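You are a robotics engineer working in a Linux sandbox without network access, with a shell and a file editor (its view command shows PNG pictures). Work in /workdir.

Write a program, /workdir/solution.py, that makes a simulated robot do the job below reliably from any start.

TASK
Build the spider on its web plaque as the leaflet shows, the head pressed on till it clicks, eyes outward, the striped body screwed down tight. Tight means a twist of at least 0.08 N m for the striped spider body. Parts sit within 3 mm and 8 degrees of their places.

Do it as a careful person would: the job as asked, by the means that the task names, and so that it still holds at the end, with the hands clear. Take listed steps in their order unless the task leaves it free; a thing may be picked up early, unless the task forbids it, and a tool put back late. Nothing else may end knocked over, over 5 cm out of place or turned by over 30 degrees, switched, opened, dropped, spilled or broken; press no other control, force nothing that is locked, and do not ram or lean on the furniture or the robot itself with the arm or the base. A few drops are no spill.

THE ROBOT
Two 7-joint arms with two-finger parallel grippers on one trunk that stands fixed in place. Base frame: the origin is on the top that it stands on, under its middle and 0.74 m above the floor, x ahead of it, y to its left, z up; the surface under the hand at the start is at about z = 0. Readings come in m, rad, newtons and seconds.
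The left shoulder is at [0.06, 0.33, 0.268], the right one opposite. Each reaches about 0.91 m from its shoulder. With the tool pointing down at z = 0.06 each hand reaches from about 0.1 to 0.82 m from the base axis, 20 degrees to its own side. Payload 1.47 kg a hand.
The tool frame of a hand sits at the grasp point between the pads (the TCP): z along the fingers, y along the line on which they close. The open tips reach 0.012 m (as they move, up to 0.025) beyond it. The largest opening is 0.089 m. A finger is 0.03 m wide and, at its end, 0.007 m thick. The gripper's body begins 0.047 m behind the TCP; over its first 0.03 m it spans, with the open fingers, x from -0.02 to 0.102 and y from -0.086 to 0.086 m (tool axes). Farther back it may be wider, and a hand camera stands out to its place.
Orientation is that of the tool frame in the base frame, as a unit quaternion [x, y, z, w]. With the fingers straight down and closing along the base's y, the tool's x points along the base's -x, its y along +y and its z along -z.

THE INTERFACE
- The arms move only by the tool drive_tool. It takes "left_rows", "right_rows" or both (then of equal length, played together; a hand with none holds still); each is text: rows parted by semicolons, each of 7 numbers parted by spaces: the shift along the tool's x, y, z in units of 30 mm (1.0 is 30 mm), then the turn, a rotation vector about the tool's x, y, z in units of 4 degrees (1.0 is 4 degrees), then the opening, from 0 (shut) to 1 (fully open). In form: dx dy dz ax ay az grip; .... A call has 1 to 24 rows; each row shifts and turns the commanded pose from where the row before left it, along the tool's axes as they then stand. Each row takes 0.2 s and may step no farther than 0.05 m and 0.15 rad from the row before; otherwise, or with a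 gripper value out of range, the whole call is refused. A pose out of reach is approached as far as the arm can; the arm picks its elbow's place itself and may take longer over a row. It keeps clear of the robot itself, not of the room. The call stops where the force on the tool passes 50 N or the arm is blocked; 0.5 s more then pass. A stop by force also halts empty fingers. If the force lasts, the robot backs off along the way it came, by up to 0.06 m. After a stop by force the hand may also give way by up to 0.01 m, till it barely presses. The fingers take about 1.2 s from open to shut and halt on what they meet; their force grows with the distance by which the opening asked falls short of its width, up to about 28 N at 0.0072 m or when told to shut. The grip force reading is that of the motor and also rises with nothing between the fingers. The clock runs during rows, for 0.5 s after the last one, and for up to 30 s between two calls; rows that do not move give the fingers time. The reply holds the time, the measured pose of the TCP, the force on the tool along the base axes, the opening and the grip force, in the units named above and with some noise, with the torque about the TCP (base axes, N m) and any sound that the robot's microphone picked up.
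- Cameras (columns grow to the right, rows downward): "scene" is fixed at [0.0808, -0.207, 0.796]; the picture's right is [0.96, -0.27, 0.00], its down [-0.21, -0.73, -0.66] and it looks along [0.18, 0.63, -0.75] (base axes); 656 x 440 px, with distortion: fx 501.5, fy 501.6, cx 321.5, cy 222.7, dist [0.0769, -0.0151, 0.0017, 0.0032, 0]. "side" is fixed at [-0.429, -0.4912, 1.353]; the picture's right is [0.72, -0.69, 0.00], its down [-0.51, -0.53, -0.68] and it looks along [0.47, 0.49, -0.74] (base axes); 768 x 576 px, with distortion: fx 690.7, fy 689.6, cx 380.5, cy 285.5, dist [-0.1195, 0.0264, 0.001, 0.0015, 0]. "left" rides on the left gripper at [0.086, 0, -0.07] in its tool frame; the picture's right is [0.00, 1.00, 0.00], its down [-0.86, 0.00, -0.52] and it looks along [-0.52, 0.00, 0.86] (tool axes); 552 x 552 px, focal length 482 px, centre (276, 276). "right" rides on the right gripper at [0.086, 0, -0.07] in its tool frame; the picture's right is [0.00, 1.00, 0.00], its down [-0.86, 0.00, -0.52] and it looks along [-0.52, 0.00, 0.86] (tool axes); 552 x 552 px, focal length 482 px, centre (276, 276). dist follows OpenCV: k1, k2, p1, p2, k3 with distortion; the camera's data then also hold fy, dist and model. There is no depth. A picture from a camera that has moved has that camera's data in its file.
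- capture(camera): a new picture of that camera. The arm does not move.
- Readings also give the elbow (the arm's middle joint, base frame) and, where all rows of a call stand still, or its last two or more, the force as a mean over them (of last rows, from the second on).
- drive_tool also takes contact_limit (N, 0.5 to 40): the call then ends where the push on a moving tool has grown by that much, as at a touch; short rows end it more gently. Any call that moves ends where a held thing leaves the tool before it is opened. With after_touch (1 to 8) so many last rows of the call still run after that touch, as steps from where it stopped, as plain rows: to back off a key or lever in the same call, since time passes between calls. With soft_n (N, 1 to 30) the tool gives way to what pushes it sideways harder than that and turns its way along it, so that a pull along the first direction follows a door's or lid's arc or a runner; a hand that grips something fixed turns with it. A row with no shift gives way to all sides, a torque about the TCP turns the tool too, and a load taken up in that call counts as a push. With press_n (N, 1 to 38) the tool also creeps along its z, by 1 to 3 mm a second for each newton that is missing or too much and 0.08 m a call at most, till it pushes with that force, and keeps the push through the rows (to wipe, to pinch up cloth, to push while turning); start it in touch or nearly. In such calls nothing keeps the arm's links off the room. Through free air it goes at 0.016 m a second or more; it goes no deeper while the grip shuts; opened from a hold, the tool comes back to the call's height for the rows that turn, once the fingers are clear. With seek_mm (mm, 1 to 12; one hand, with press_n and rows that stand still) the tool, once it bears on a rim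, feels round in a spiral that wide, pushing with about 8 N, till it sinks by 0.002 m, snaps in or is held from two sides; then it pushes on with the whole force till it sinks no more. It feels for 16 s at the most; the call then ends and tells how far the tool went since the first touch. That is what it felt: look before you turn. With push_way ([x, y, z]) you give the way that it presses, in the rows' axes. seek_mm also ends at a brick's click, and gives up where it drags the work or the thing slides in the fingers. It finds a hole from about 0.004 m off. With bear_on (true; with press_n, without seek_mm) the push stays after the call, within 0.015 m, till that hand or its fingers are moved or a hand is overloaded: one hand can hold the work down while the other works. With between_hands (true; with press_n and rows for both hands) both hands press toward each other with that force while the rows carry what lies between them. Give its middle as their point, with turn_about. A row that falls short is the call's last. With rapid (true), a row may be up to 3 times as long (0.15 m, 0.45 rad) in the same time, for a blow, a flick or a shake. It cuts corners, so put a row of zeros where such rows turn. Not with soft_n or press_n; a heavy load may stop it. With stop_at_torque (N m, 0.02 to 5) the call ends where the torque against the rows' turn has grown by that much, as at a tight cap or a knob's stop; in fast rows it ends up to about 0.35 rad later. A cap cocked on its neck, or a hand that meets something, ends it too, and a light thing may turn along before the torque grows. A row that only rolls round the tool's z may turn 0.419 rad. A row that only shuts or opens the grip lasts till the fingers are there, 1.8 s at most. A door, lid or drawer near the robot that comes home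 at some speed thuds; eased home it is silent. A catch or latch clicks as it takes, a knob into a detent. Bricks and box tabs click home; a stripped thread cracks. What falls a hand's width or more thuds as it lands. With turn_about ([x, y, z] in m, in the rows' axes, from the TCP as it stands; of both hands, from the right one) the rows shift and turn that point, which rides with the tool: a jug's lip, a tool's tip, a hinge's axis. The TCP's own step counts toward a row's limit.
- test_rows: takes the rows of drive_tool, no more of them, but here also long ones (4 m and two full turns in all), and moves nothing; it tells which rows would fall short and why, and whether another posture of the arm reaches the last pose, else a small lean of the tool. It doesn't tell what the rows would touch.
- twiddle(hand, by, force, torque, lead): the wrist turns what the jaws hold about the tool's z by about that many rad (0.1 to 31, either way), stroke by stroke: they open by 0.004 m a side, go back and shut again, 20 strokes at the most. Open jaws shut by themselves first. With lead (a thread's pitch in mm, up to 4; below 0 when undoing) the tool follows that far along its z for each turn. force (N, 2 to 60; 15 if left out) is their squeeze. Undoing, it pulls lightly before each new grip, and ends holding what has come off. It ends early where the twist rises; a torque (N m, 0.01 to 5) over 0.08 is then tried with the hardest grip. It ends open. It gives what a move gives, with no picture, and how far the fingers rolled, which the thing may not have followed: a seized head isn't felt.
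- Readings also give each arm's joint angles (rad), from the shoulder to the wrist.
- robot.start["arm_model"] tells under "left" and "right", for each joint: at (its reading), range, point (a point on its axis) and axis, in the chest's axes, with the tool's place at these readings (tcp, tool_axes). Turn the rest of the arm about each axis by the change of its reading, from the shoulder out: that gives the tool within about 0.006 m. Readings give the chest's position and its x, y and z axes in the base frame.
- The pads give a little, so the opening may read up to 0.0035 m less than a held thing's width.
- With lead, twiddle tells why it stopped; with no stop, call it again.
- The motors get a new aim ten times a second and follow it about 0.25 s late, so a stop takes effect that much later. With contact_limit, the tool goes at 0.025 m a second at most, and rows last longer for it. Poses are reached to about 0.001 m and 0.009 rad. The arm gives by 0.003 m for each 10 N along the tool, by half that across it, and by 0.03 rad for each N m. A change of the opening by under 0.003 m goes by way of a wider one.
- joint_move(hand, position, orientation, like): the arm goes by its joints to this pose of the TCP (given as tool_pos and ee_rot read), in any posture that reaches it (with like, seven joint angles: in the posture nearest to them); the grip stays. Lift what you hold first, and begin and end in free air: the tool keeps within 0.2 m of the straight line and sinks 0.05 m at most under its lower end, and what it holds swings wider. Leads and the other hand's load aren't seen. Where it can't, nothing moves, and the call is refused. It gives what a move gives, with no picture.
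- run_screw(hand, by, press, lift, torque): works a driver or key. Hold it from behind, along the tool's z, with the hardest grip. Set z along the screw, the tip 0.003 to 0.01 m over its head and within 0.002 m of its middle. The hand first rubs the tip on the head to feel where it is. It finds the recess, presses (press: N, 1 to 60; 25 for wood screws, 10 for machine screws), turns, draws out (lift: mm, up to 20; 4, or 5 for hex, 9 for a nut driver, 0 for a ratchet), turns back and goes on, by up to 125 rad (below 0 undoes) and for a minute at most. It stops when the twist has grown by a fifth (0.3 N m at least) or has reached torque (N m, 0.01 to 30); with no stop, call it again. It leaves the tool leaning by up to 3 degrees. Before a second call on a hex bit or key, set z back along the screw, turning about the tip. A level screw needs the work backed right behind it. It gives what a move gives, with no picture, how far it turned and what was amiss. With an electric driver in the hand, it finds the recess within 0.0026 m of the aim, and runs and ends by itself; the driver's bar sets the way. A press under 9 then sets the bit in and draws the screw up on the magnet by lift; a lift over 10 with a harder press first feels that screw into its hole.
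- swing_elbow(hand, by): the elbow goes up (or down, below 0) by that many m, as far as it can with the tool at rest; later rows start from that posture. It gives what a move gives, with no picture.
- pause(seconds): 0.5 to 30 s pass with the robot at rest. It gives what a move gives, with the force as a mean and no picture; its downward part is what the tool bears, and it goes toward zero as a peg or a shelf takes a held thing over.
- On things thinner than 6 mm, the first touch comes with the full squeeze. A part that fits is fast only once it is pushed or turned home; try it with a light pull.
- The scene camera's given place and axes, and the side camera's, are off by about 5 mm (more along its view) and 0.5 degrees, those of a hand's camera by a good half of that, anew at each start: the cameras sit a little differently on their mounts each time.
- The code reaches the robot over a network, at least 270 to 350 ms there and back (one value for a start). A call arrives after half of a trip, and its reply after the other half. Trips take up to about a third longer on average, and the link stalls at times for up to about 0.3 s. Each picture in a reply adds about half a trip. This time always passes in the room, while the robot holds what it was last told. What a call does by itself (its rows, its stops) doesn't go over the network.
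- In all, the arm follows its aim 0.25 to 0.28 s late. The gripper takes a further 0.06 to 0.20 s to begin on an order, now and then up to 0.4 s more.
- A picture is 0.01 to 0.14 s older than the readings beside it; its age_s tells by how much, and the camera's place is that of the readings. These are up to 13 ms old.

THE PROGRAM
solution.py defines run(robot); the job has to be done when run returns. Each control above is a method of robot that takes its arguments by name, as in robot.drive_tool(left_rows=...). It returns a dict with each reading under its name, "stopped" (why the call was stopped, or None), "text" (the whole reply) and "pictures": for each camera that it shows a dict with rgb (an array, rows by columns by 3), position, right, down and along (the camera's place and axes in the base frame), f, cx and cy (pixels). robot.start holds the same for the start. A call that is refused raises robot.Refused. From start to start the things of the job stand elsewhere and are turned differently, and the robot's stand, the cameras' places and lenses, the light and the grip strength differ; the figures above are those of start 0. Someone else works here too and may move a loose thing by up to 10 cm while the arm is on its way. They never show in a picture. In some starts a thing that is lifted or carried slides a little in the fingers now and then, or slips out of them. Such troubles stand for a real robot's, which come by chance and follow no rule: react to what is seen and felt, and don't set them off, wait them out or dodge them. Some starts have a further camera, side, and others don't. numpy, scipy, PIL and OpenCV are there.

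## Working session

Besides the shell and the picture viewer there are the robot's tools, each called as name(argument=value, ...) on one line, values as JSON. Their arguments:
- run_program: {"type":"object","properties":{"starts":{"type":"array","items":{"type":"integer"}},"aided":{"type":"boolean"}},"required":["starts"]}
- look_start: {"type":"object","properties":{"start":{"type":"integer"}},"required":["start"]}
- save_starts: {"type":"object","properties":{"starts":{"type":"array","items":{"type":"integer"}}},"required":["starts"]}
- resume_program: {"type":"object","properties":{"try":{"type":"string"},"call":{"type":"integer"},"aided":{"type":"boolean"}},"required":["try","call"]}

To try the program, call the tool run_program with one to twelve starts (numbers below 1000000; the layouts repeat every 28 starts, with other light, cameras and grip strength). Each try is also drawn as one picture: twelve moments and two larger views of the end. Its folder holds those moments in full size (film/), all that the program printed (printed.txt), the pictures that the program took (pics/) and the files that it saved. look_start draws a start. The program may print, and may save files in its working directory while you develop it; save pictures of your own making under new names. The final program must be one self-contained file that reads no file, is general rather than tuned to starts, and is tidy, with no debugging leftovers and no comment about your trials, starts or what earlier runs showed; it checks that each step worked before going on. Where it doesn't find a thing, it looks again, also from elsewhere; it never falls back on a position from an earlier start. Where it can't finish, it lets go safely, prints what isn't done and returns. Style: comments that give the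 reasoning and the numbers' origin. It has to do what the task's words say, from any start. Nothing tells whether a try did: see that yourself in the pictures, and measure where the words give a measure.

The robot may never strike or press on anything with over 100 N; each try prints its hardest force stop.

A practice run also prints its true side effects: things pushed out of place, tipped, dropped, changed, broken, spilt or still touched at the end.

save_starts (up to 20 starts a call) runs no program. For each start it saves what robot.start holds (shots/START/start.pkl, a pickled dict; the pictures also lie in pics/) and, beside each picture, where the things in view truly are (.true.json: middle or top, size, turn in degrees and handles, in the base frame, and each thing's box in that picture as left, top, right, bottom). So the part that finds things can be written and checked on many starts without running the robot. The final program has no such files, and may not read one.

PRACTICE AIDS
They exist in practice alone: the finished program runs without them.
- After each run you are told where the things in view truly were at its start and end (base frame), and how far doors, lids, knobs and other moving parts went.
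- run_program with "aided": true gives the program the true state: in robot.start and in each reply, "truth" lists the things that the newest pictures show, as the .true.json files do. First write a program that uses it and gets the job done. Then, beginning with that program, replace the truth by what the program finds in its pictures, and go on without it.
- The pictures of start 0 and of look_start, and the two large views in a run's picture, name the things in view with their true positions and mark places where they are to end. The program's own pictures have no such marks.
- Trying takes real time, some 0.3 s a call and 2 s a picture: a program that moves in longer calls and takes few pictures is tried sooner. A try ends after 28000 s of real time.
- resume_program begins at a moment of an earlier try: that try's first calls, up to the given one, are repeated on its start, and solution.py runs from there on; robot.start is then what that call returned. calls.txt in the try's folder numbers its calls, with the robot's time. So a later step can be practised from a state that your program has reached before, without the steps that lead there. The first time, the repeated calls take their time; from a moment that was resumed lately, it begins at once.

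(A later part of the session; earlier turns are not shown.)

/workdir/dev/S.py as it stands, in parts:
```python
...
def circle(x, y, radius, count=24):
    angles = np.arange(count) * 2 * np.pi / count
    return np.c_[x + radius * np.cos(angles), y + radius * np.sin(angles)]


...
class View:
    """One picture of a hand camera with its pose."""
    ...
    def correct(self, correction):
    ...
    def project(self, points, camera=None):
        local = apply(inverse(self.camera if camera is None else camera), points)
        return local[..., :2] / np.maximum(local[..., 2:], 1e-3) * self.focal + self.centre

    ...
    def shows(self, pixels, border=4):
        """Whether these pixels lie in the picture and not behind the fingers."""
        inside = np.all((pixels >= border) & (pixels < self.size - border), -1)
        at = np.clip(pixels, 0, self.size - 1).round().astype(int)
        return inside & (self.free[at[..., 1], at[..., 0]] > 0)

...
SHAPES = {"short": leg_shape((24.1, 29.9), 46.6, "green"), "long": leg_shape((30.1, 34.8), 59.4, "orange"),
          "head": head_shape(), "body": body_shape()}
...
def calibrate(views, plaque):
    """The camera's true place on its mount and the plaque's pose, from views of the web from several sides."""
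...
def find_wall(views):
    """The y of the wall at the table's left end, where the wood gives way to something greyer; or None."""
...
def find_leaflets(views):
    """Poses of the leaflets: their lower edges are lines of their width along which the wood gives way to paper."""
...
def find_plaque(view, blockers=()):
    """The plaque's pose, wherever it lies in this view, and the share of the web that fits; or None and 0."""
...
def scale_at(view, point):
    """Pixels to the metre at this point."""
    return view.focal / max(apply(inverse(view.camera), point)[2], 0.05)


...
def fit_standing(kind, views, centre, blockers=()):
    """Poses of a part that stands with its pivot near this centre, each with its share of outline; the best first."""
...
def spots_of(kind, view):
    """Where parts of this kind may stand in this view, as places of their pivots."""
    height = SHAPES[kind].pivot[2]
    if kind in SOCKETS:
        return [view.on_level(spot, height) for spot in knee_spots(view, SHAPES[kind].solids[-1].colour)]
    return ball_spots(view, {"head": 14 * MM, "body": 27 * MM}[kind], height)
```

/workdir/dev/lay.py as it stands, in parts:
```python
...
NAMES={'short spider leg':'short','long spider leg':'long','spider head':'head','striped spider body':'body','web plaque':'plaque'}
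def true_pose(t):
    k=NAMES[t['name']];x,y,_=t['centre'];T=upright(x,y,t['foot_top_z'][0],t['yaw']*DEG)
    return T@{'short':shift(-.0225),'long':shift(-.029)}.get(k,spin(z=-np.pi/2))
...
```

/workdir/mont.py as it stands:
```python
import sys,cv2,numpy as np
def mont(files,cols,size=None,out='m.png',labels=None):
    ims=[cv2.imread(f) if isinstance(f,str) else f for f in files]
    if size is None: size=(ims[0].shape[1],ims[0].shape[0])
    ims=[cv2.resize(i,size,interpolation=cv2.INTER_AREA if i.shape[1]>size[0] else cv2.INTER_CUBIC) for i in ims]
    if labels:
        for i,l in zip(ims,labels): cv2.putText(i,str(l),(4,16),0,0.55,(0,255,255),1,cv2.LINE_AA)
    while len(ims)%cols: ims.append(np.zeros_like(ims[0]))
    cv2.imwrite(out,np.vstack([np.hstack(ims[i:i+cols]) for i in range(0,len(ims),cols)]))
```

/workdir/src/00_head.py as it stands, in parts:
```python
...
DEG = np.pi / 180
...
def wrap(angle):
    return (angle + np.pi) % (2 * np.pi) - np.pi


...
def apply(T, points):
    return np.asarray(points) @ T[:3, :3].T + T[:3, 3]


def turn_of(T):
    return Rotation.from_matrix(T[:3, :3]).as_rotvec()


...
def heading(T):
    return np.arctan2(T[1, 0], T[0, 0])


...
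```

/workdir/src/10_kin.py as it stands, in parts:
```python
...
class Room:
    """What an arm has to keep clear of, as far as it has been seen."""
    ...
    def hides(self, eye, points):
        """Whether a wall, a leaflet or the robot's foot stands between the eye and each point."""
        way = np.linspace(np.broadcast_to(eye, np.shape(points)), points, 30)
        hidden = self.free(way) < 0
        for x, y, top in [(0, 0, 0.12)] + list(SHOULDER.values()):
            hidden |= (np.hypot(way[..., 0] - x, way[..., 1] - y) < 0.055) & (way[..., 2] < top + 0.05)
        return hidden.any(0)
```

run_program(starts=[8,17,19,20,26,7], aided=true)

```text
start 8: the program ran to its end; ended at 46 s after 25 calls; force stops 0; side effects: none; picture: runs/014_start8/film.png
truly, at the start (base frame, m): web plaque middle [0.32, 0.502, 0.02], turned -93.0 degrees; long spider leg middle [0.163, 0.57, 0.021], turned 7.0 degrees; long spider leg middle [0.411, 0.786, 0.021], turned 170.0 degrees; long spider leg middle [0.447, 0.384, 0.021], turned -98.0 degrees; long spider leg middle [0.058, 0.631, 0.021], turned -23.0 degrees; short spider leg middle [0.145, 0.476, 0.019], turned 143.0 degrees; short spider leg middle [0.461, 0.624, 0.019], turned 145.0 degrees; short spider leg middle [0.457, 0.251, 0.019], turned 175.0 degrees; short spider leg middle [0.061, 0.507, 0.019], turned 85.0 degrees; spider head middle [0.464, 0.565, 0.014], turned -73.0 degrees; striped spider body middle [0.358, 0.198, 0.021], turned -167.0 degrees; skeleton leaflet middle [0.609, -0.11, 0.133], turned -90.0 degrees; upper arm bone middle [0.41, 0.075, 0.006], turned -97.0 degrees; flat skeleton foot middle [0.41, 0.13, 0.006], turned -93.0 degrees; coffin plaque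 middle [0.34, -0.06, 0.01], turned -90.0 degrees; flat skeleton hand middle [0.33, 0.075, 0.006], turned -96.0 degrees
truly, at the end (base frame, m): web plaque middle [0.32, 0.502, 0.02], turned -93.0 degrees; long spider leg middle [0.163, 0.57, 0.021], turned 7.0 degrees; long spider leg middle [0.411, 0.786, 0.021], turned 170.0 degrees; long spider leg middle [0.447, 0.384, 0.021], turned -98.0 degrees; long spider leg middle [0.058, 0.631, 0.021], turned -23.0 degrees; short spider leg middle [0.145, 0.476, 0.019], turned 143.0 degrees; short spider leg middle [0.461, 0.624, 0.019], turned 145.0 degrees; short spider leg middle [0.457, 0.251, 0.019], turned 175.0 degrees; short spider leg middle [0.061, 0.507, 0.019], turned 85.0 degrees; spider head middle [0.464, 0.565, 0.014], turned -73.0 degrees; striped spider body middle [0.358, 0.198, 0.021], turned -167.0 degrees; shin bone middle [0.33, 0.13, 0.006], turned -76.0 degrees; flat skeleton foot middle [0.41, 0.13, 0.006], turned -93.0 degrees; forearm bone middle [0.245, 0.13, 0.006], turned -77.0 degrees; flat skeleton hand middle [0.33, 0.075, 0.006], turned -96.0 degrees; short leg holder middle [0.29, 0.336, 0.007], turned -90.0 degrees
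room 0.8400000000000012 [array([ 0.52 , -0.108]), array([0.516, 0.544])]
park True
survey [0.36 0.5  0.  ] [-1.173 -0.506  0.555  2.196 -0.005  1.485  1.932] 5.4
survey [0.36 0.7  0.  ] [-1.138  0.044  0.291  1.731 -0.22   1.557  2.325] 8.5
survey [0.15 0.7  0.  ] [-1.244 -0.283 -0.042  2.066 -0.201  1.559  2.403] 10.7
survey [0.18 0.3  0.  ] [-0.316 -1.377  0.29   2.625  0.009  1.813  1.325] 14.4
survey [0.38 0.28 0.  ] [-0.318 -0.618  0.4    2.353 -0.024  1.237  1.082] 16.9
cal [0.32 0.5  0.01] [-0.618 -0.487 -0.023  2.805 -0.016  0.822  2.519] 20.3
cal [0.32 0.5  0.01] [-0.583 -0.611  0.077  2.964 -0.188  0.55   0.684] 24.1
cal [0.32 0.5  0.01] [-0.497 -0.393  0.     2.735  0.002  0.801 -1.546] 28.4
spider head [0.46 0.56 0.01] [-0.599  0.159  0.035  2.196 -0.009  0.789  1.306] 33.3
spider head [0.46 0.56 0.01] [-0.461  0.101 -0.08   2.274  0.01   0.768  2.794] 36.7
striped spider body [0.36 0.2  0.02] [ 0.223 -0.283  0.166  2.662  0.068  0.756  0.56 ] 41.0
striped spider body [0.36 0.2  0.02] [ 0.307 -0.387  0.094  2.751  0.044  0.777  2.588] 45.1

start 17: the program ran to its end; ended at 46 s after 26 calls; force stops 0; side effects: none; picture: runs/014_start17/film.png
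truly, at the start (base frame, m): web plaque middle [0.227, 0.502, 0.02], turned -90.0 degrees; long spider leg middle [0.374, 0.519, 0.021], turned 62.0 degrees; long spider leg middle [0.374, 0.755, 0.021], turned 27.0 degrees; long spider leg middle [0.209, 0.757, 0.023], turned 94.0 degrees; long spider leg middle [0.091, 0.555, 0.021], turned -96.0 degrees; short spider leg middle [0.326, 0.355, 0.019], turned -151.0 degrees; short spider leg middle [0.032, 0.518, 0.019], turned 162.0 degrees; short spider leg middle [0.037, 0.625, 0.019], turned 133.0 degrees; short spider leg middle [0.322, 0.192, 0.019], turned -148.0 degrees; spider head middle [0.374, 0.686, 0.014], turned 108.0 degrees; striped spider body middle [0.364, 0.439, 0.021], turned 91.0 degrees; skeleton leaflet middle [0.509, -0.11, 0.133], turned -90.0 degrees; long leg holder middle [0.176, 0.729, 0.007], turned 84.0 degrees; upper arm bone middle [0.31, 0.075, 0.006], turned -97.0 degrees; flat skeleton foot middle [0.31, 0.13, 0.006], turned -93.0 degrees; coffin plaque middle [0.24, -0.06, 0.01], turned -90.0 degrees
truly, at the end (base frame, m): web plaque middle [0.227, 0.502, 0.02], turned -90.0 degrees; long spider leg middle [0.374, 0.519, 0.021], turned 62.0 degrees; long spider leg middle [0.374, 0.755, 0.021], turned 27.0 degrees; long spider leg middle [0.209, 0.757, 0.023], turned 94.0 degrees; long spider leg middle [0.091, 0.555, 0.021], turned -96.0 degrees; short spider leg middle [0.326, 0.355, 0.019], turned -151.0 degrees; short spider leg middle [0.032, 0.518, 0.019], turned 162.0 degrees; short spider leg middle [0.037, 0.625, 0.019], turned 133.0 degrees; short spider leg middle [0.322, 0.192, 0.019], turned -148.0 degrees; spider head middle [0.374, 0.686, 0.014],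 turned 108.0 degrees; striped spider body middle [0.364, 0.439, 0.021], turned 91.0 degrees; spider leaflet middle [0.518, 0.537, 0.133], turned -90.0 degrees; short leg holder middle [0.19, 0.336, 0.007], turned -90.0 degrees; flat skeleton foot middle [0.31, 0.13, 0.006], turned -93.0 degrees; long leg holder middle [0.176, 0.729, 0.007], turned 84.0 degrees; shin bone middle [0.23, 0.13, 0.006], turned -76.0 degrees
room 0.8400000000000012 [array([ 0.412, -0.104]), array([0.432, 0.556])]
park True
survey [0.36 0.5  0.  ] [-1.079 -0.538  0.492  2.262 -0.044  1.325  1.459] 4.6
survey [0.36 0.7  0.  ] [-1.138 -0.073  0.234  1.951  0.145  1.004 -0.443] 8.6
survey [0.15 0.7  0.  ] [-1.199 -0.382 -0.133  2.232  0.171  1.098 -0.867] 10.9
survey [0.18 0.3  0.  ] [-0.464 -1.414  0.332  2.621  0.066  1.813  1.197] 15.1
survey [0.38 0.28 0.  ] [-0.393 -0.632  0.457  2.347  0.016  1.237  1.047] 17.8
cal [0.23 0.5  0.01] [-0.848 -0.834 -0.047  3.004 -0.038  0.97   2.288] 21.0
cal [0.23 0.5  0.01] [-0.752 -0.778  0.236  2.986 -0.147  0.911  1.599] 23.6
cal [0.23 0.5  0.01] [-0.656 -0.756 -0.028  2.965 -0.026  0.932 -1.71 ] 29.2
spider head [0.37 0.69 0.01] [-0.742  0.147 -0.075  2.215  0.021  0.782 -2.086] 32.3
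spider head [0.37 0.69 0.01] [-0.738  0.222 -0.11   2.114  0.035  0.81  -0.126] 36.4
striped spider body [0.36 0.44 0.02] [-0.246 -0.356 -0.047  2.726 -0.024  0.768 -1.822] 41.6
striped spider body [0.36 0.44 0.02] [-0.295 -0.269 -0.056  2.655 -0.021  0.754  0.113] 45.7

start 19: the program ran to its end; ended at 53 s after 26 calls; force stops 0; side effects: none; picture: runs/014_start19/film.png
truly, at the start (base frame, m): web plaque middle [0.28, 0.46, 0.02], turned -90.0 degrees; long spider leg middle [0.185, 0.596, 0.023], turned 87.0 degrees; long spider leg middle [0.169, 0.739, 0.021], turned 36.0 degrees; long spider leg middle [0.426, 0.693, 0.021], turned 108.0 degrees; long spider leg middle [0.089, 0.592, 0.021], turned 116.0 degrees; short spider leg middle [0.272, 0.232, 0.023], turned 93.0 degrees; short spider leg middle [0.159, 0.259, 0.019], turned 93.0 degrees; short spider leg middle [0.436, 0.365, 0.019], turned -52.0 degrees; short spider leg middle [0.404, 0.474, 0.019], turned 75.0 degrees; spider head middle [0.148, 0.461, 0.014], turned -83.0 degrees; striped spider body middle [0.42, 0.557, 0.021], turned 177.0 degrees; skeleton leaflet middle [0.559, -0.16, 0.133], turned -90.0 degrees; flat skeleton foot middle [0.36, 0.08, 0.006], turned -93.0 degrees; flat skeleton hand middle [0.28, 0.025, 0.006], turned -96.0 degrees; shin bone middle [0.28, 0.08, 0.006], turned -76.0 degrees; coffin plaque middle [0.29, -0.11, 0.01], turned -90.0 degrees
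truly, at the end (base frame, m): web plaque middle [0.28, 0.46, 0.02], turned -90.0 degrees; long spider leg middle [0.185, 0.596, 0.023], turned 87.0 degrees; long spider leg middle [0.169, 0.739, 0.021], turned 36.0 degrees; long spider leg middle [0.426, 0.693, 0.021], turned 108.0 degrees; long spider leg middle [0.089, 0.592, 0.021], turned 116.0 degrees; short spider leg middle [0.272, 0.232, 0.023], turned 93.0 degrees; short spider leg middle [0.159, 0.259, 0.019], turned 93.0 degrees; short spider leg middle [0.436, 0.365, 0.019], turned -52.0 degrees; short spider leg middle [0.404, 0.474, 0.019], turned 75.0 degrees; spider head middle [0.148, 0.461, 0.014], turned -83.0 degrees; striped spider body middle [0.42, 0.557, 0.021], turned 177.0 degrees; spider leaflet middle [0.574, 0.427, 0.133], turned -91.0 degrees; long leg holder middle [0.24, 0.634, 0.007], turned 90.0 degrees; short leg holder middle [0.314, 0.271, 0.007], turned -68.0 degrees; skeleton leaflet middle [0.559, -0.16, 0.133], turned -90.0 degrees; coffin plaque middle [0.29, -0.11, 0.01], turned -90.0 degrees
room 0.7920000000000011 [array([ 0.468, -0.156]), array([0.484, 0.428])]
park True
survey [0.36 0.45 0.  ] [-1.012 -0.623  0.515  2.3    0.01   1.382  1.515] 5.6
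survey [0.36 0.65 0.  ] [-0.885 -0.19   0.056  2.079  0.108  0.988 -0.353] 10.3
survey [0.15 0.65 0.  ] [-0.962 -0.579 -0.288  2.368  0.028  1.115 -0.709] 12.8
survey [0.18 0.25 0.  ] [-0.175 -1.388  0.367  2.623  0.131  1.726  1.004] 16.6
survey [0.38 0.23 0.  ] [-0.124 -0.585  0.356  2.36   0.012  1.124  0.717] 19.2
cal [0.28 0.46 0.01] [-0.6   -0.763  0.01   2.969  0.009  0.939  2.546] 23.0
cal [0.28 0.46 0.01] [-0.517 -0.785  0.232  3.005 -0.136  0.817  1.314] 26.1
cal [0.28 0.46 0.01] [-0.415 -0.635 -0.016  2.901 -0.005  0.876 -1.468] 31.0
spider head [0.15 0.46 0.01] [-0.147 -1.691 -0.965  3.063 -0.974  1.735  1.482] 36.2
spider head [0.15 0.46 0.01] [ 0.387 -1.606 -1.114  2.841 -0.955  1.955 -2.424] 42.5
striped spider body [0.42 0.56 0.02] [ 0.148  0.068 -0.691  2.307  0.059  0.78  -0.635] 46.4
travel stopped None [ 0.152  0.026 -0.752  2.349  0.023  0.775  1.332] [ 0.34  0.03 -0.94  2.35  0.04  0.77  1.32]
striped spider body [0.42 0.56 0.02] [ 0.733  0.087 -1.339  2.347  0.12   0.777  1.255] 52.1

start 20: the program ran to its end; ended at 58 s after 27 calls; force stops 0; side effects: none; picture: runs/014_start20/film.png
truly, at the start (base frame, m): web plaque middle [0.33, 0.21, 0.02], turned -90.0 degrees; long spider leg middle [0.241, 0.471, 0.021], turned 7.0 degrees; long spider leg middle [0.438, 0.396, 0.021], turned 159.0 degrees; long spider leg middle [0.139, 0.423, 0.021], turned -174.0 degrees; long spider leg middle [0.18, 0.29, 0.021], turned -150.0 degrees; short spider leg middle [0.474, 0.195, 0.019], turned 94.0 degrees; short spider leg middle [0.143, 0.066, 0.019], turned 178.0 degrees; short spider leg middle [0.334, -0.039, 0.019], turned -21.0 degrees; short spider leg middle [0.419, 0.068, 0.019], turned 151.0 degrees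; spider head middle [0.353, 0.482, 0.014], turned 68.0 degrees; striped spider body middle [0.457, -0.018, 0.021], turned 109.0 degrees; long leg holder middle [0.29, 0.384, 0.007], turned 90.0 degrees; spider leaflet middle [0.609, 0.24, 0.133], turned -90.0 degrees; short leg holder middle [0.29, 0.036, 0.007], turned -90.0 degrees; flat skeleton foot middle [0.41, -0.17, 0.006], turned -93.0 degrees; shin bone middle [0.33, -0.17, 0.006], turned -76.0 degrees
truly, at the end (base frame, m): web plaque middle [0.33, 0.21, 0.02], turned -90.0 degrees; long spider leg middle [0.241, 0.471, 0.021], turned 7.0 degrees; long spider leg middle [0.438, 0.396, 0.021], turned 159.0 degrees; long spider leg middle [0.139, 0.423, 0.021], turned -174.0 degrees; long spider leg middle [0.18, 0.29, 0.021], turned -150.0 degrees; short spider leg middle [0.474, 0.195, 0.019], turned 94.0 degrees; short spider leg middle [0.143, 0.066, 0.019], turned 178.0 degrees; short spider leg middle [0.334, -0.039, 0.019], turned -21.0 degrees; short spider leg middle [0.419, 0.068, 0.019], turned 151.0 degrees; spider head middle [0.353, 0.482, 0.014], turned 68.0 degrees; striped spider body middle [0.457, -0.018, 0.021], turned 109.0 degrees; flat skeleton foot middle [0.41, -0.17, 0.006], turned -93.0 degrees; short leg holder middle [0.29, 0.036, 0.007], turned -90.0 degrees; shin bone middle [0.33, -0.17, 0.006], turned -76.0 degrees; upper arm bone middle [0.41, -0.225, 0.006], turned -97.0 degrees; spider leaflet middle [0.609, 0.24, 0.133], turned -90.0 degrees
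room 0.5440000000000009 [array([0.516, 0.244])]
park True
survey [0.36 0.2  0.  ] [-0.625 -0.775  0.764  2.253  0.227  1.499  1.527] 5.2
survey [0.36 0.4  0.  ] [-0.759 -0.585  0.421  2.26   0.007  1.592  2.201] 7.6
survey [0.15 0.4  0.  ] [-0.616 -1.449 -0.035  2.721 -0.005  1.59  -0.101] 13.4
survey [0.18 0.   0.  ] [-0.206 -1.063  0.934  2.192  0.545  1.569  1.026] 16.6
survey [ 0.38 -0.02  0.  ] [ 0.098 -0.117  0.7    1.979  0.002  0.981  0.279] 19.4
cal [0.33 0.21 0.01] [ 0.499 -0.576 -0.042  2.868 -0.028  0.845 -2.658] 24.5
cal [0.33 0.21 0.01] [ 0.349 -0.461  0.274  2.782 -0.216  0.841  1.792] 31.2
cal [0.33 0.21 0.01] [ 0.419 -0.372  0.052  2.717  0.03   0.794 -0.604] 35.6
spider head [0.35 0.48 0.01] [ 0.309 -0.024 -0.408  2.457 -0.529  1.084  2.48 ] 41.8
spider head [0.35 0.48 0.01] [-0.56  -0.288  0.136  2.693  0.061  0.731 -1.477] 49.9
striped spider body [ 0.46 -0.02  0.02] [ 0.539  0.363  0.211  1.895 -0.089  0.892 -0.443] 53.8
striped spider body [ 0.46 -0.02  0.02] [ 0.59   0.319  0.103  1.953 -0.045  0.873  1.475] 57.7

start 26: the program ran to its end; ended at 95 s after 34 calls; force stops 0; side effects: none; picture: runs/014_start26/film.png
truly, at the start (base frame, m): web plaque middle [0.283, 0.154, 0.02], turned -89.0 degrees; long spider leg middle [0.112, 0.124, 0.021], turned -176.0 degrees; long spider leg middle [0.424, 0.223, 0.021], turned 85.0 degrees; long spider leg middle [0.134, -0.021, 0.021], turned -93.0 degrees; long spider leg middle [0.399, 0.315, 0.021], turned 12.0 degrees; short spider leg middle [0.272, -0.089, 0.019], turned -14.0 degrees; short spider leg middle [0.137, -0.115, 0.019], turned 80.0 degrees; short spider leg middle [0.269, -0.028, 0.023], turned -179.0 degrees; short spider leg middle [0.143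, 0.214, 0.019], turned -40.0 degrees; spider head middle [0.039, 0.175, 0.014], turned -170.0 degrees; striped spider body middle [0.397, -0.047, 0.021], turned -25.0 degrees; long leg holder middle [0.24, 0.334, 0.007], turned 90.0 degrees; spider leaflet middle [0.556, 0.162, 0.133], turned -88.0 degrees; short leg holder middle [0.24, -0.014, 0.007], turned -90.0 degrees; flat skeleton foot middle [0.36, -0.22, 0.006], turned -93.0 degrees; shin bone middle [0.28, -0.22, 0.006], turned -76.0 degrees
truly, at the end (base frame, m): web plaque middle [0.283, 0.154, 0.02], turned -89.0 degrees; long spider leg middle [0.112, 0.124, 0.021], turned -176.0 degrees; long spider leg middle [0.424, 0.223, 0.021], turned 85.0 degrees; long spider leg middle [0.134, -0.021, 0.021], turned -93.0 degrees; long spider leg middle [0.399, 0.315, 0.021], turned 12.0 degrees; short spider leg middle [0.272, -0.089, 0.019], turned -14.0 degrees; short spider leg middle [0.137, -0.115, 0.019], turned 80.0 degrees; short spider leg middle [0.269, -0.028, 0.023], turned -179.0 degrees; short spider leg middle [0.143, 0.214, 0.019], turned -40.0 degrees; spider head middle [0.039, 0.175, 0.014], turned -170.0 degrees; striped spider body middle [0.397, -0.047, 0.021], turned -25.0 degrees; flat skeleton foot middle [0.36, -0.22, 0.006], turned -93.0 degrees; short leg holder middle [0.24, -0.014, 0.007], turned -90.0 degrees; shin bone middle [0.28, -0.22, 0.006], turned -76.0 degrees; upper arm bone middle [0.36, -0.275, 0.006], turned -97.0 degrees; flat skeleton hand middle [0.28, -0.275, 0.006], turned -96.0 degrees
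room 0.4880000000000008 [array([0.46 , 0.156])]
park True
survey [0.36 0.15 0.  ] [-0.403 -0.6    0.764  2.175  0.126  1.497  1.808] 5.0
survey [0.36 0.35 0.  ] [-0.513 -0.581  0.372  2.262  0.01   1.641  2.396] 8.2
survey [0.15 0.35 0.  ] [-0.332 -1.539  0.056  2.721  0.002  1.684  0.199] 13.3
survey [ 0.18 -0.05  0.  ] [ 0.077 -0.606  0.97   2.124  0.265  1.237  0.927] 16.1
survey [ 0.38 -0.07  0.  ] [ 0.061  0.084  0.869  1.815 -0.037  0.993 -0.113] 19.0
cal [0.28 0.15 0.01] [ 0.347 -0.651  0.421  2.875  0.321  0.899 -2.655] 23.6
cal [0.28 0.15 0.01] [ 0.307 -0.51   0.571  2.761 -0.002  0.895  1.854] 30.6
cal [0.28 0.15 0.01] [ 0.415 -0.417  0.295  2.74   0.166  0.808 -0.475] 35.1
no route [ 0.415 -0.417  0.295  2.74   0.166  0.808 -0.475] [ 1.28 -0.35  1.22  2.7  -0.1   1.26  2.6 ]
spider head [0.04 0.18 0.01] [ 1.833 -0.154  0.644  2.693 -0.295  1.304  2.796] 54.2
refused it found no way there; nothing moved [ 2.136 -0.415  0.209  2.728 -0.344  1.677 -0.679] [ 2.19  0.39 -0.81  3.08 -1.8   2.43 -1.55] [0.006]
travel stopped None [ 1.637 -0.044 -0.237  2.735 -0.476  1.562 -1.693] [ 1.79 -0.04 -0.39  2.73 -0.48  1.57 -1.69]
spider head [0.04 0.18 0.01] [ 0.031 -1.082  1.25   2.672  0.824  1.765  2.686] 82.2
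striped spider body [ 0.4  -0.05  0.02] [ 0.614  0.211  0.248  2.11  -0.072  0.831 -2.669] 90.1
striped spider body [ 0.4  -0.05  0.02] [ 0.806  0.29   0.059  1.993 -0.019  0.862 -0.702] 94.1

start 7: the program ran to its end; ended at 43 s after 26 calls; force stops 0; side effects: none; picture: runs/014_start7/film.png
truly, at the start (base frame, m): web plaque middle [0.323, 0.299, 0.02], turned -77.0 degrees; long spider leg middle [0.528, 0.562, 0.021], turned 85.0 degrees; long spider leg middle [0.313, 0.502, 0.023], turned 71.0 degrees; long spider leg middle [0.456, 0.306, 0.021], turned 91.0 degrees; short spider leg middle [0.139, 0.224, 0.019], turned 160.0 degrees; short spider leg middle [0.463, 0.453, 0.019], turned 136.0 degrees; short spider leg middle [0.12, 0.052, 0.019], turned 124.0 degrees; short spider leg middle [0.384, 0.024, 0.019], turned 81.0 degrees; spider head middle [0.407, 0.507, 0.014], turned 172.0 degrees; striped spider body middle [0.433, 0.125, 0.021], turned 81.0 degrees; flat skeleton foot middle [0.41, -0.07, 0.006], turned -93.0 degrees; short leg holder middle [0.29, 0.136, 0.007], turned -90.0 degrees; shin bone middle [0.33, -0.07, 0.006], turned -76.0 degrees; long leg holder middle [0.294, 0.476, 0.007], turned 90.0 degrees; upper arm bone middle [0.41, -0.125, 0.006], turned -97.0 degrees; flat skeleton hand middle [0.33, -0.125, 0.006], turned -96.0 degrees
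truly, at the end (base frame, m): web plaque middle [0.323, 0.299, 0.02], turned -77.0 degrees; long spider leg middle [0.528, 0.562, 0.021], turned 85.0 degrees; long spider leg middle [0.313, 0.502, 0.023], turned 71.0 degrees; long spider leg middle [0.456, 0.306, 0.021], turned 91.0 degrees; short spider leg middle [0.139, 0.224, 0.019], turned 160.0 degrees; short spider leg middle [0.463, 0.453, 0.019], turned 136.0 degrees; short spider leg middle [0.12, 0.052, 0.019], turned 124.0 degrees; short spider leg middle [0.384, 0.024, 0.019], turned 81.0 degrees; spider head middle [0.407, 0.507, 0.014], turned 172.0 degrees; striped spider body middle [0.433, 0.125, 0.021], turned 81.0 degrees; short leg holder middle [0.29, 0.136, 0.007], turned -90.0 degrees; spider leaflet middle [0.622, 0.288, 0.133], turned -90.0 degrees; flat skeleton foot middle [0.41, -0.07, 0.006], turned -93.0 degrees; shin bone middle [0.33, -0.07, 0.006], turned -76.0 degrees; upper arm bone middle [0.41, -0.125, 0.006], turned -97.0 degrees; flat skeleton hand middle [0.33, -0.125, 0.006], turned -96.0 degrees
room 0.640000000000001 [array([0.528, 0.288])]
park True
survey [0.36 0.3  0.  ] [-0.752 -0.712  0.628  2.253  0.192  1.689  2.332] 4.3
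survey [0.36 0.5  0.  ] [-0.834 -0.401  0.284  2.145 -0.04   1.618  2.559] 6.6
survey [0.15 0.5  0.  ] [-1.042 -0.932  0.01   2.478 -0.127  1.834  2.611] 8.8
survey [0.18 0.1  0.  ] [-0.368 -1.236  0.749  2.271  0.499  2.07   2.204] 11.5
survey [0.38 0.08 0.  ] [-0.291 -0.377  0.85   2.054 -0.003  1.349  1.571] 14.2
cal [0.32 0.3  0.01] [-0.501 -0.895  0.691  2.922  0.602  1.075  2.801] 17.2
cal [0.32 0.3  0.01] [-0.258 -0.834  0.695  2.95   0.298  0.836  1.126] 20.7
cal [0.32 0.3  0.01] [-0.051 -0.539  0.264  2.829  0.183  0.841 -0.997] 24.7
spider head [0.41 0.51 0.01] [-0.59  -0.044  0.14   2.442  0.014  0.747 -0.602] 27.0
spider head [0.41 0.51 0.01] [-0.431 -0.105 -0.087  2.513 -0.005  0.735  1.873] 33.8
striped spider body [0.43 0.12 0.02] [-0.244  0.035  0.787  2.344 -0.038  0.77  -1.161] 38.9
striped spider body [0.43 0.12 0.02] [-0.168  0.061  0.646  2.313 -0.051  0.782  0.784] 42.8
```

```bash
cd /workdir && cat > dev/d14.py <<'E'
from lay import *
from geo import draw
from mont import *
import glob,time
def load(d):
    E=pickle.load(open(d+'/data.pkl','rb'));vs=[(e[0],View(e[2],e[1]['left_finger_gap']),e[4]['truth']) for e in E]
    cal=[v for t,v,_ in vs if t=='cal'];P=find_plaque(cal[0])[0];corr,P,m=calibrate(cal,P)
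    for _,v,_ in vs: v.correct(corr)
    tr={}
    for _,_,T in vs:
        for t in (T['things'] if isinstance(T,dict) else T):
            if t['name'] in NAMES: tr[(t['name'],tuple(t['centre']))]=(NAMES[t['name']],true_pose(t),t)
    room=Room();al=[v for _,v,_ in vs];room.wall=find_wall(al);room.leaflets=find_leaflets(al);room.front=min(l[0,3] for l in room.leaflets)+.17
    return dict(views=[(t,v) for t,v,_ in vs],truth=list(tr.values()),P=P,corr=corr,m=m,room=room,name=d)
def sets():
    import os
    out=[]
    for d in sorted(glob.glob('runs/01[45]_*')):
        if not os.path.exists(d+'/cache.pkl'): pickle.dump(load(d),open(d+'/cache.pkl','wb'))
        out.append(pickle.load(open(d+'/cache.pkl','rb')))
    return out
def gam(v,g=.6): return (255*(np.clip(v.rgb[::-1,::-1,::-1],0,255)/255.)**g).astype(np.uint8)
if __name__=='__main__':
    A=sets()
    for D in A:
        tp=[T for k,T,_ in D['truth'] if k=='plaque'][0]
        print(D['name'],D['corr'][:3,3]*1000,turn_of(D['corr'])/DEG,round(D['m'],2),(D['P']-tp)[:2,3]*1000,round(wrap(heading(D['P'])-heading(tp))/DEG,1),D['room'].wall,[(l[:2,3],round(heading(l)/DEG)) for l in D['room'].leaflets],len(D['truth']))
    mont([gam(v) for D in A[:3] for t,v in D['views'] if t=='survey'],5,(380,380),'pics/v1.png')
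E
python3 dev/d14.py
```

```text
runs/014_start17 [1.79 0.3  0.89] [-0.   -0.01 -0.04] 0.13 [-0.73 -0.21] -0.2 0.8440000000000012 [(array([0.42, 0.54]), 0), (array([ 0.41, -0.12]), 0)] 11
runs/014_start19 [-1.26  2.81  5.98] [-0.1   0.09  0.18] 0.17 [-0.76  0.23] -0.1 0.7920000000000011 [(array([0.48, 0.42]), 0)] 11
runs/014_start20 [-2.11  0.26  8.99] [-0.03  0.17  0.49] 0.22 [0.62 0.12] -0.3 0.5440000000000009 [(array([0.52, 0.24]), 0)] 11
runs/014_start26 [ 0.87  0.   -0.72] [0.13 0.01 0.18] 0.2 [-0.96 -0.35] -0.6 0.4920000000000008 [(array([0.46, 0.16]), 2)] 11
runs/014_start7 [ 1.6  -0.61 -4.86] [ 0.09 -0.37  0.53] 0.22 [0.23 0.34] -0.9 0.640000000000001 [(array([0.53, 0.28]), -1)] 11
runs/014_start8 [1.9  2.66 1.71] [-0.01  0.01  0.29] 0.19 [ 0.83 -0.22] -0.8 0.8400000000000012 [(array([0.52, 0.54]), 0)] 11
```

View /workdir/pics/v1.png

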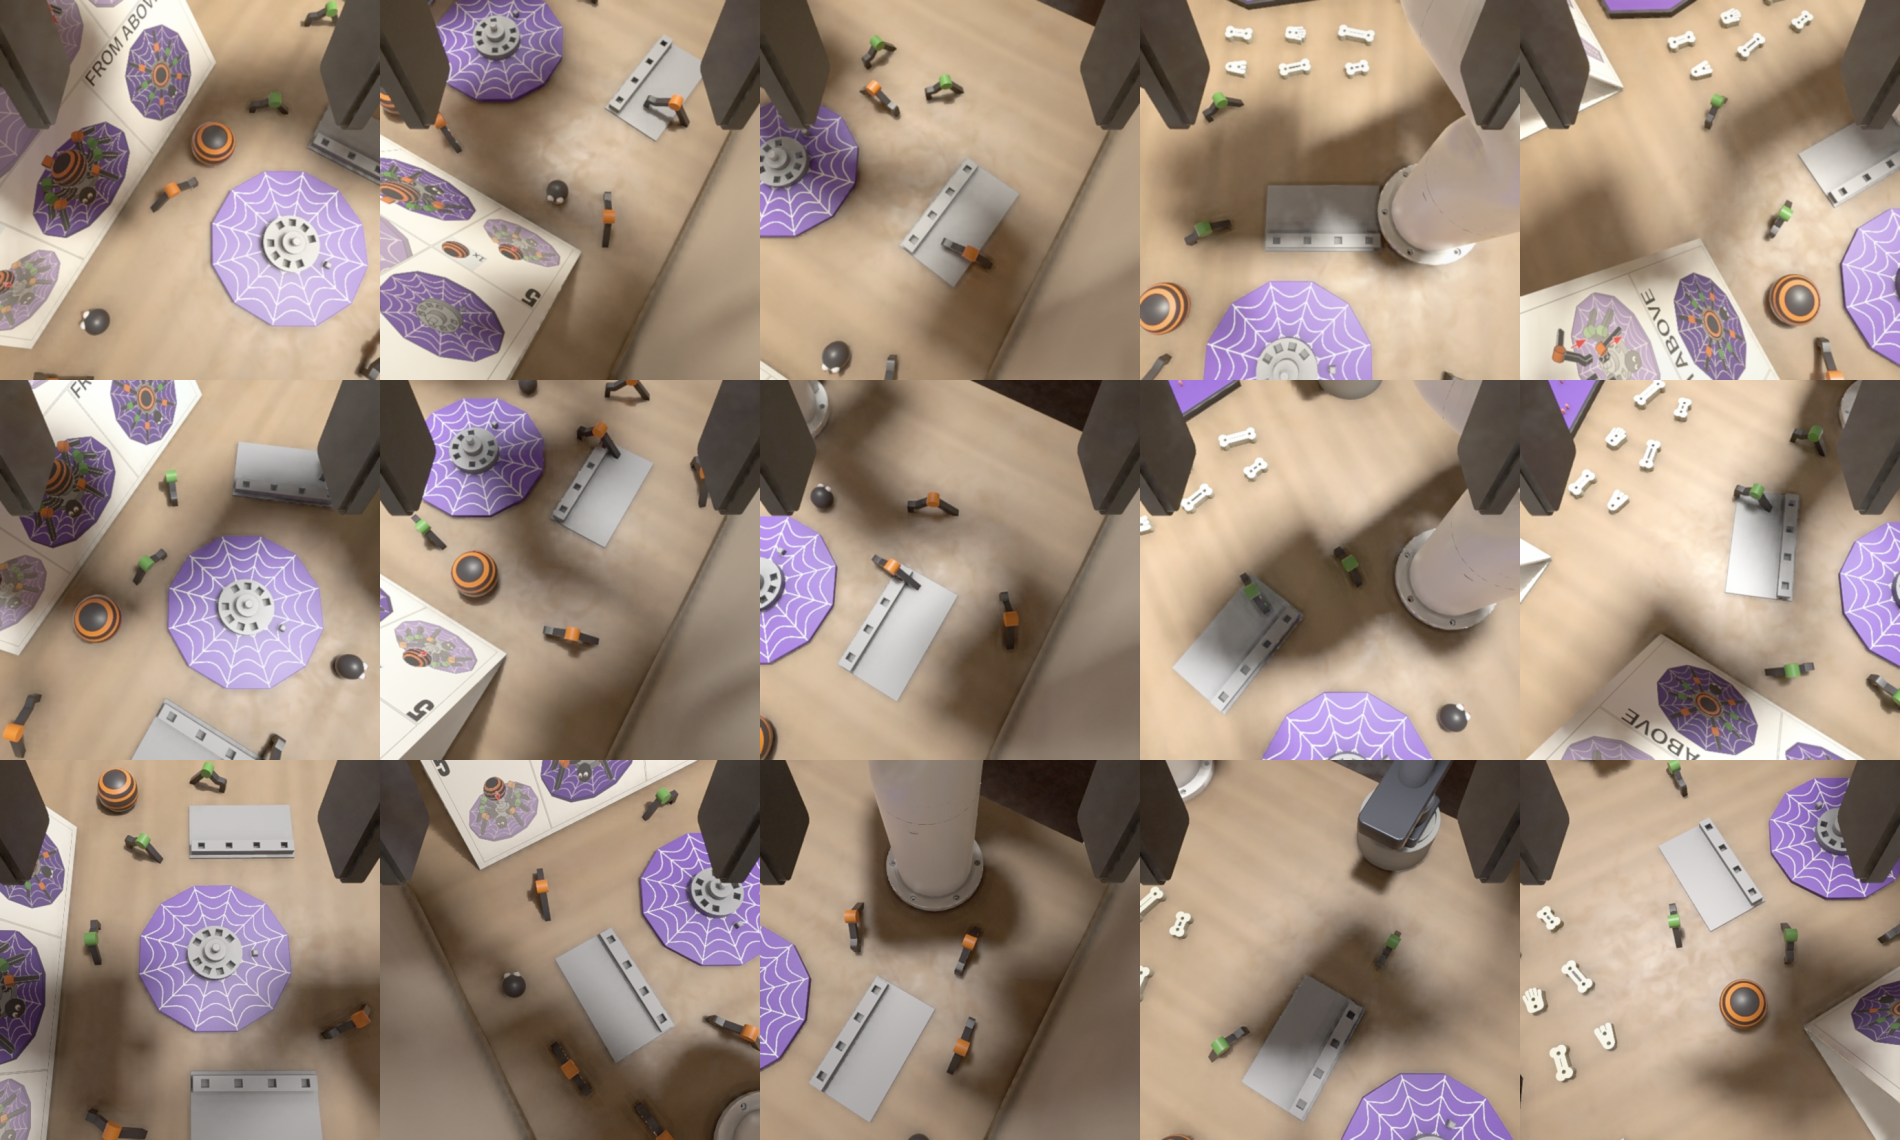

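```bash
cd /workdir && cat > dev/t5.py <<'E'
from d14 import *
import sys
kinds=sys.argv[1].split(',')
t0=time.time();pos=[];neg=[];miss=[];crops=[];labs=[]
def crop(v,c,lab):
    u=v.project(c);h=int(.045*scale_at(v,c));im=cv2.getRectSubPix(gam(v)[::-1,::-1].copy(),(2*h,2*h),tuple(map(float,u)));crops.append(im);labs.append(lab)
for D in sets():
  for n,(tag,v) in enumerate(D['views']):
    s=D['name'][14:]+'/'+str(n)
    for k in kinds:
        tr=[(apply(T,SHAPES[k].pivot),T) for kk,T,_ in D['truth'] if kk==k];hit=set()
        for c in spots_of(k,v):
            if D['room'].hides(v.eye,c): continue
            f=fit_standing(k,[v],c);T,q=f[0];d=[np.linalg.norm((apply(T,SHAPES[k].pivot)-a)[:2]) for a,_ in tr]
            if d and min(d)<.012:
                i=int(np.argmin(d));hit.add(i);e=round(wrap(heading(T)-heading(tr[i][1]))/DEG) if k!='body' else 0
                pos.append((k,s,round(q,2),round(f[-1][1],2),round(min(d)*1000),e))
                if (q<.55 or abs(e)>10) and v.shows(v.project(c),25): crop(v,c,f'{s} {q:.2f} {e}')
            else:
                neg.append((round(q,2),k,s))
                if q>.45: crop(v,c,f'NEG {k} {q:.2f}')
        for i,(a,_) in enumerate(tr):
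            if i not in hit and v.shows(v.project(a+np.r_[circle(0,0,.02,6).T,[[0]*6]].T),10).all() and not D['room'].hides(v.eye,a): miss.append((k,s));crop(v,a,'MISS '+s)
print(time.time()-t0,len(pos),len(neg));print('miss',miss);print('neg',sorted(neg)[::-1][:15])
for k in kinds: print(k,np.percentile([p[2] for p in pos if p[0]==k],[0,10,50,100]),'err',np.percentile([p[4] for p in pos if p[0]==k],[50,90,100]),'bad',[p[1:] for p in pos if p[0]==k and (p[2]<.55 or abs(p[5])>8)])
if crops: mont(crops[:48],8,(170,170),'pics/v1.png',labels=labs)
E
python3 dev/t5.py head,body
```

```text
50.00906753540039 29 315
miss [('body', '17/0'), ('head', '17/1'), ('body', '17/5'), ('body', '17/10'), ('body', '17/11'), ('body', '19/0'), ('body', '19/1'), ('body', '19/10'), ('body', '20/0'), ('body', '20/4'), ('head', '20/9'), ('body', '20/10'), ('body', '26/0'), ('body', '26/10'), ('body', '7/0'), ('head', '7/1'), ('body', '7/4'), ('body', '7/10'), ('head', '8/0'), ('head', '8/5'), ('body', '8/10')]
neg [(0.44, 'head', '17/3'), (0.42, 'head', '7/0'), (0.41, 'head', '26/0'), (0.39, 'head', '17/2'), (0.38, 'head', '8/3'), (0.38, 'head', '20/1'), (0.38, 'head', '19/3'), (0.38, 'head', '17/1'), (0.37, 'head', '8/2'), (0.35, 'head', '7/2'), (0.35, 'head', '20/1'), (0.35, 'head', '19/0'), (0.35, 'head', '17/1'), (0.34, 'head', '7/1'), (0.33, 'head', '26/2')]
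head [0.25 0.26 0.43 0.98] err [ 4. 11. 11.] bad [('17/9', 0.26, 0.2, 8, -87), ('19/0', 0.41, 0.38, 5, 70), ('19/2', 0.5, 0.43, 4, 24), ('19/8', 0.25, 0.21, 5, 26), ('20/8', 0.28, 0.18, 4, 35), ('26/2', 0.37, 0.24, 9, 93), ('7/2', 0.32, 0.29, 8, -45), ('7/8', 0.25, 0.16, 11, 84), ('7/9', 0.43, 0.38, 11, -98), ('8/1', 0.39, 0.21, 11, 62), ('8/8', 0.39, 0.37, 10, 53), ('8/9', 0.3, 0.26, 10, 155)]
body [0.11 0.16 0.2  0.34] err [ 9.  10.6 12. ] bad [('17/4', 0.34, 0.34, 9, 0), ('19/11', 0.11, 0.11, 12, 0), ('20/11', 0.18, 0.18, 9, 0), ('26/4', 0.33, 0.33, 7, 0), ('26/11', 0.2, 0.2, 8, 0), ('7/11', 0.19, 0.19, 10, 0), ('8/4', 0.32, 0.32, 10, 0), ('8/11', 0.19, 0.19, 6, 0)]
```

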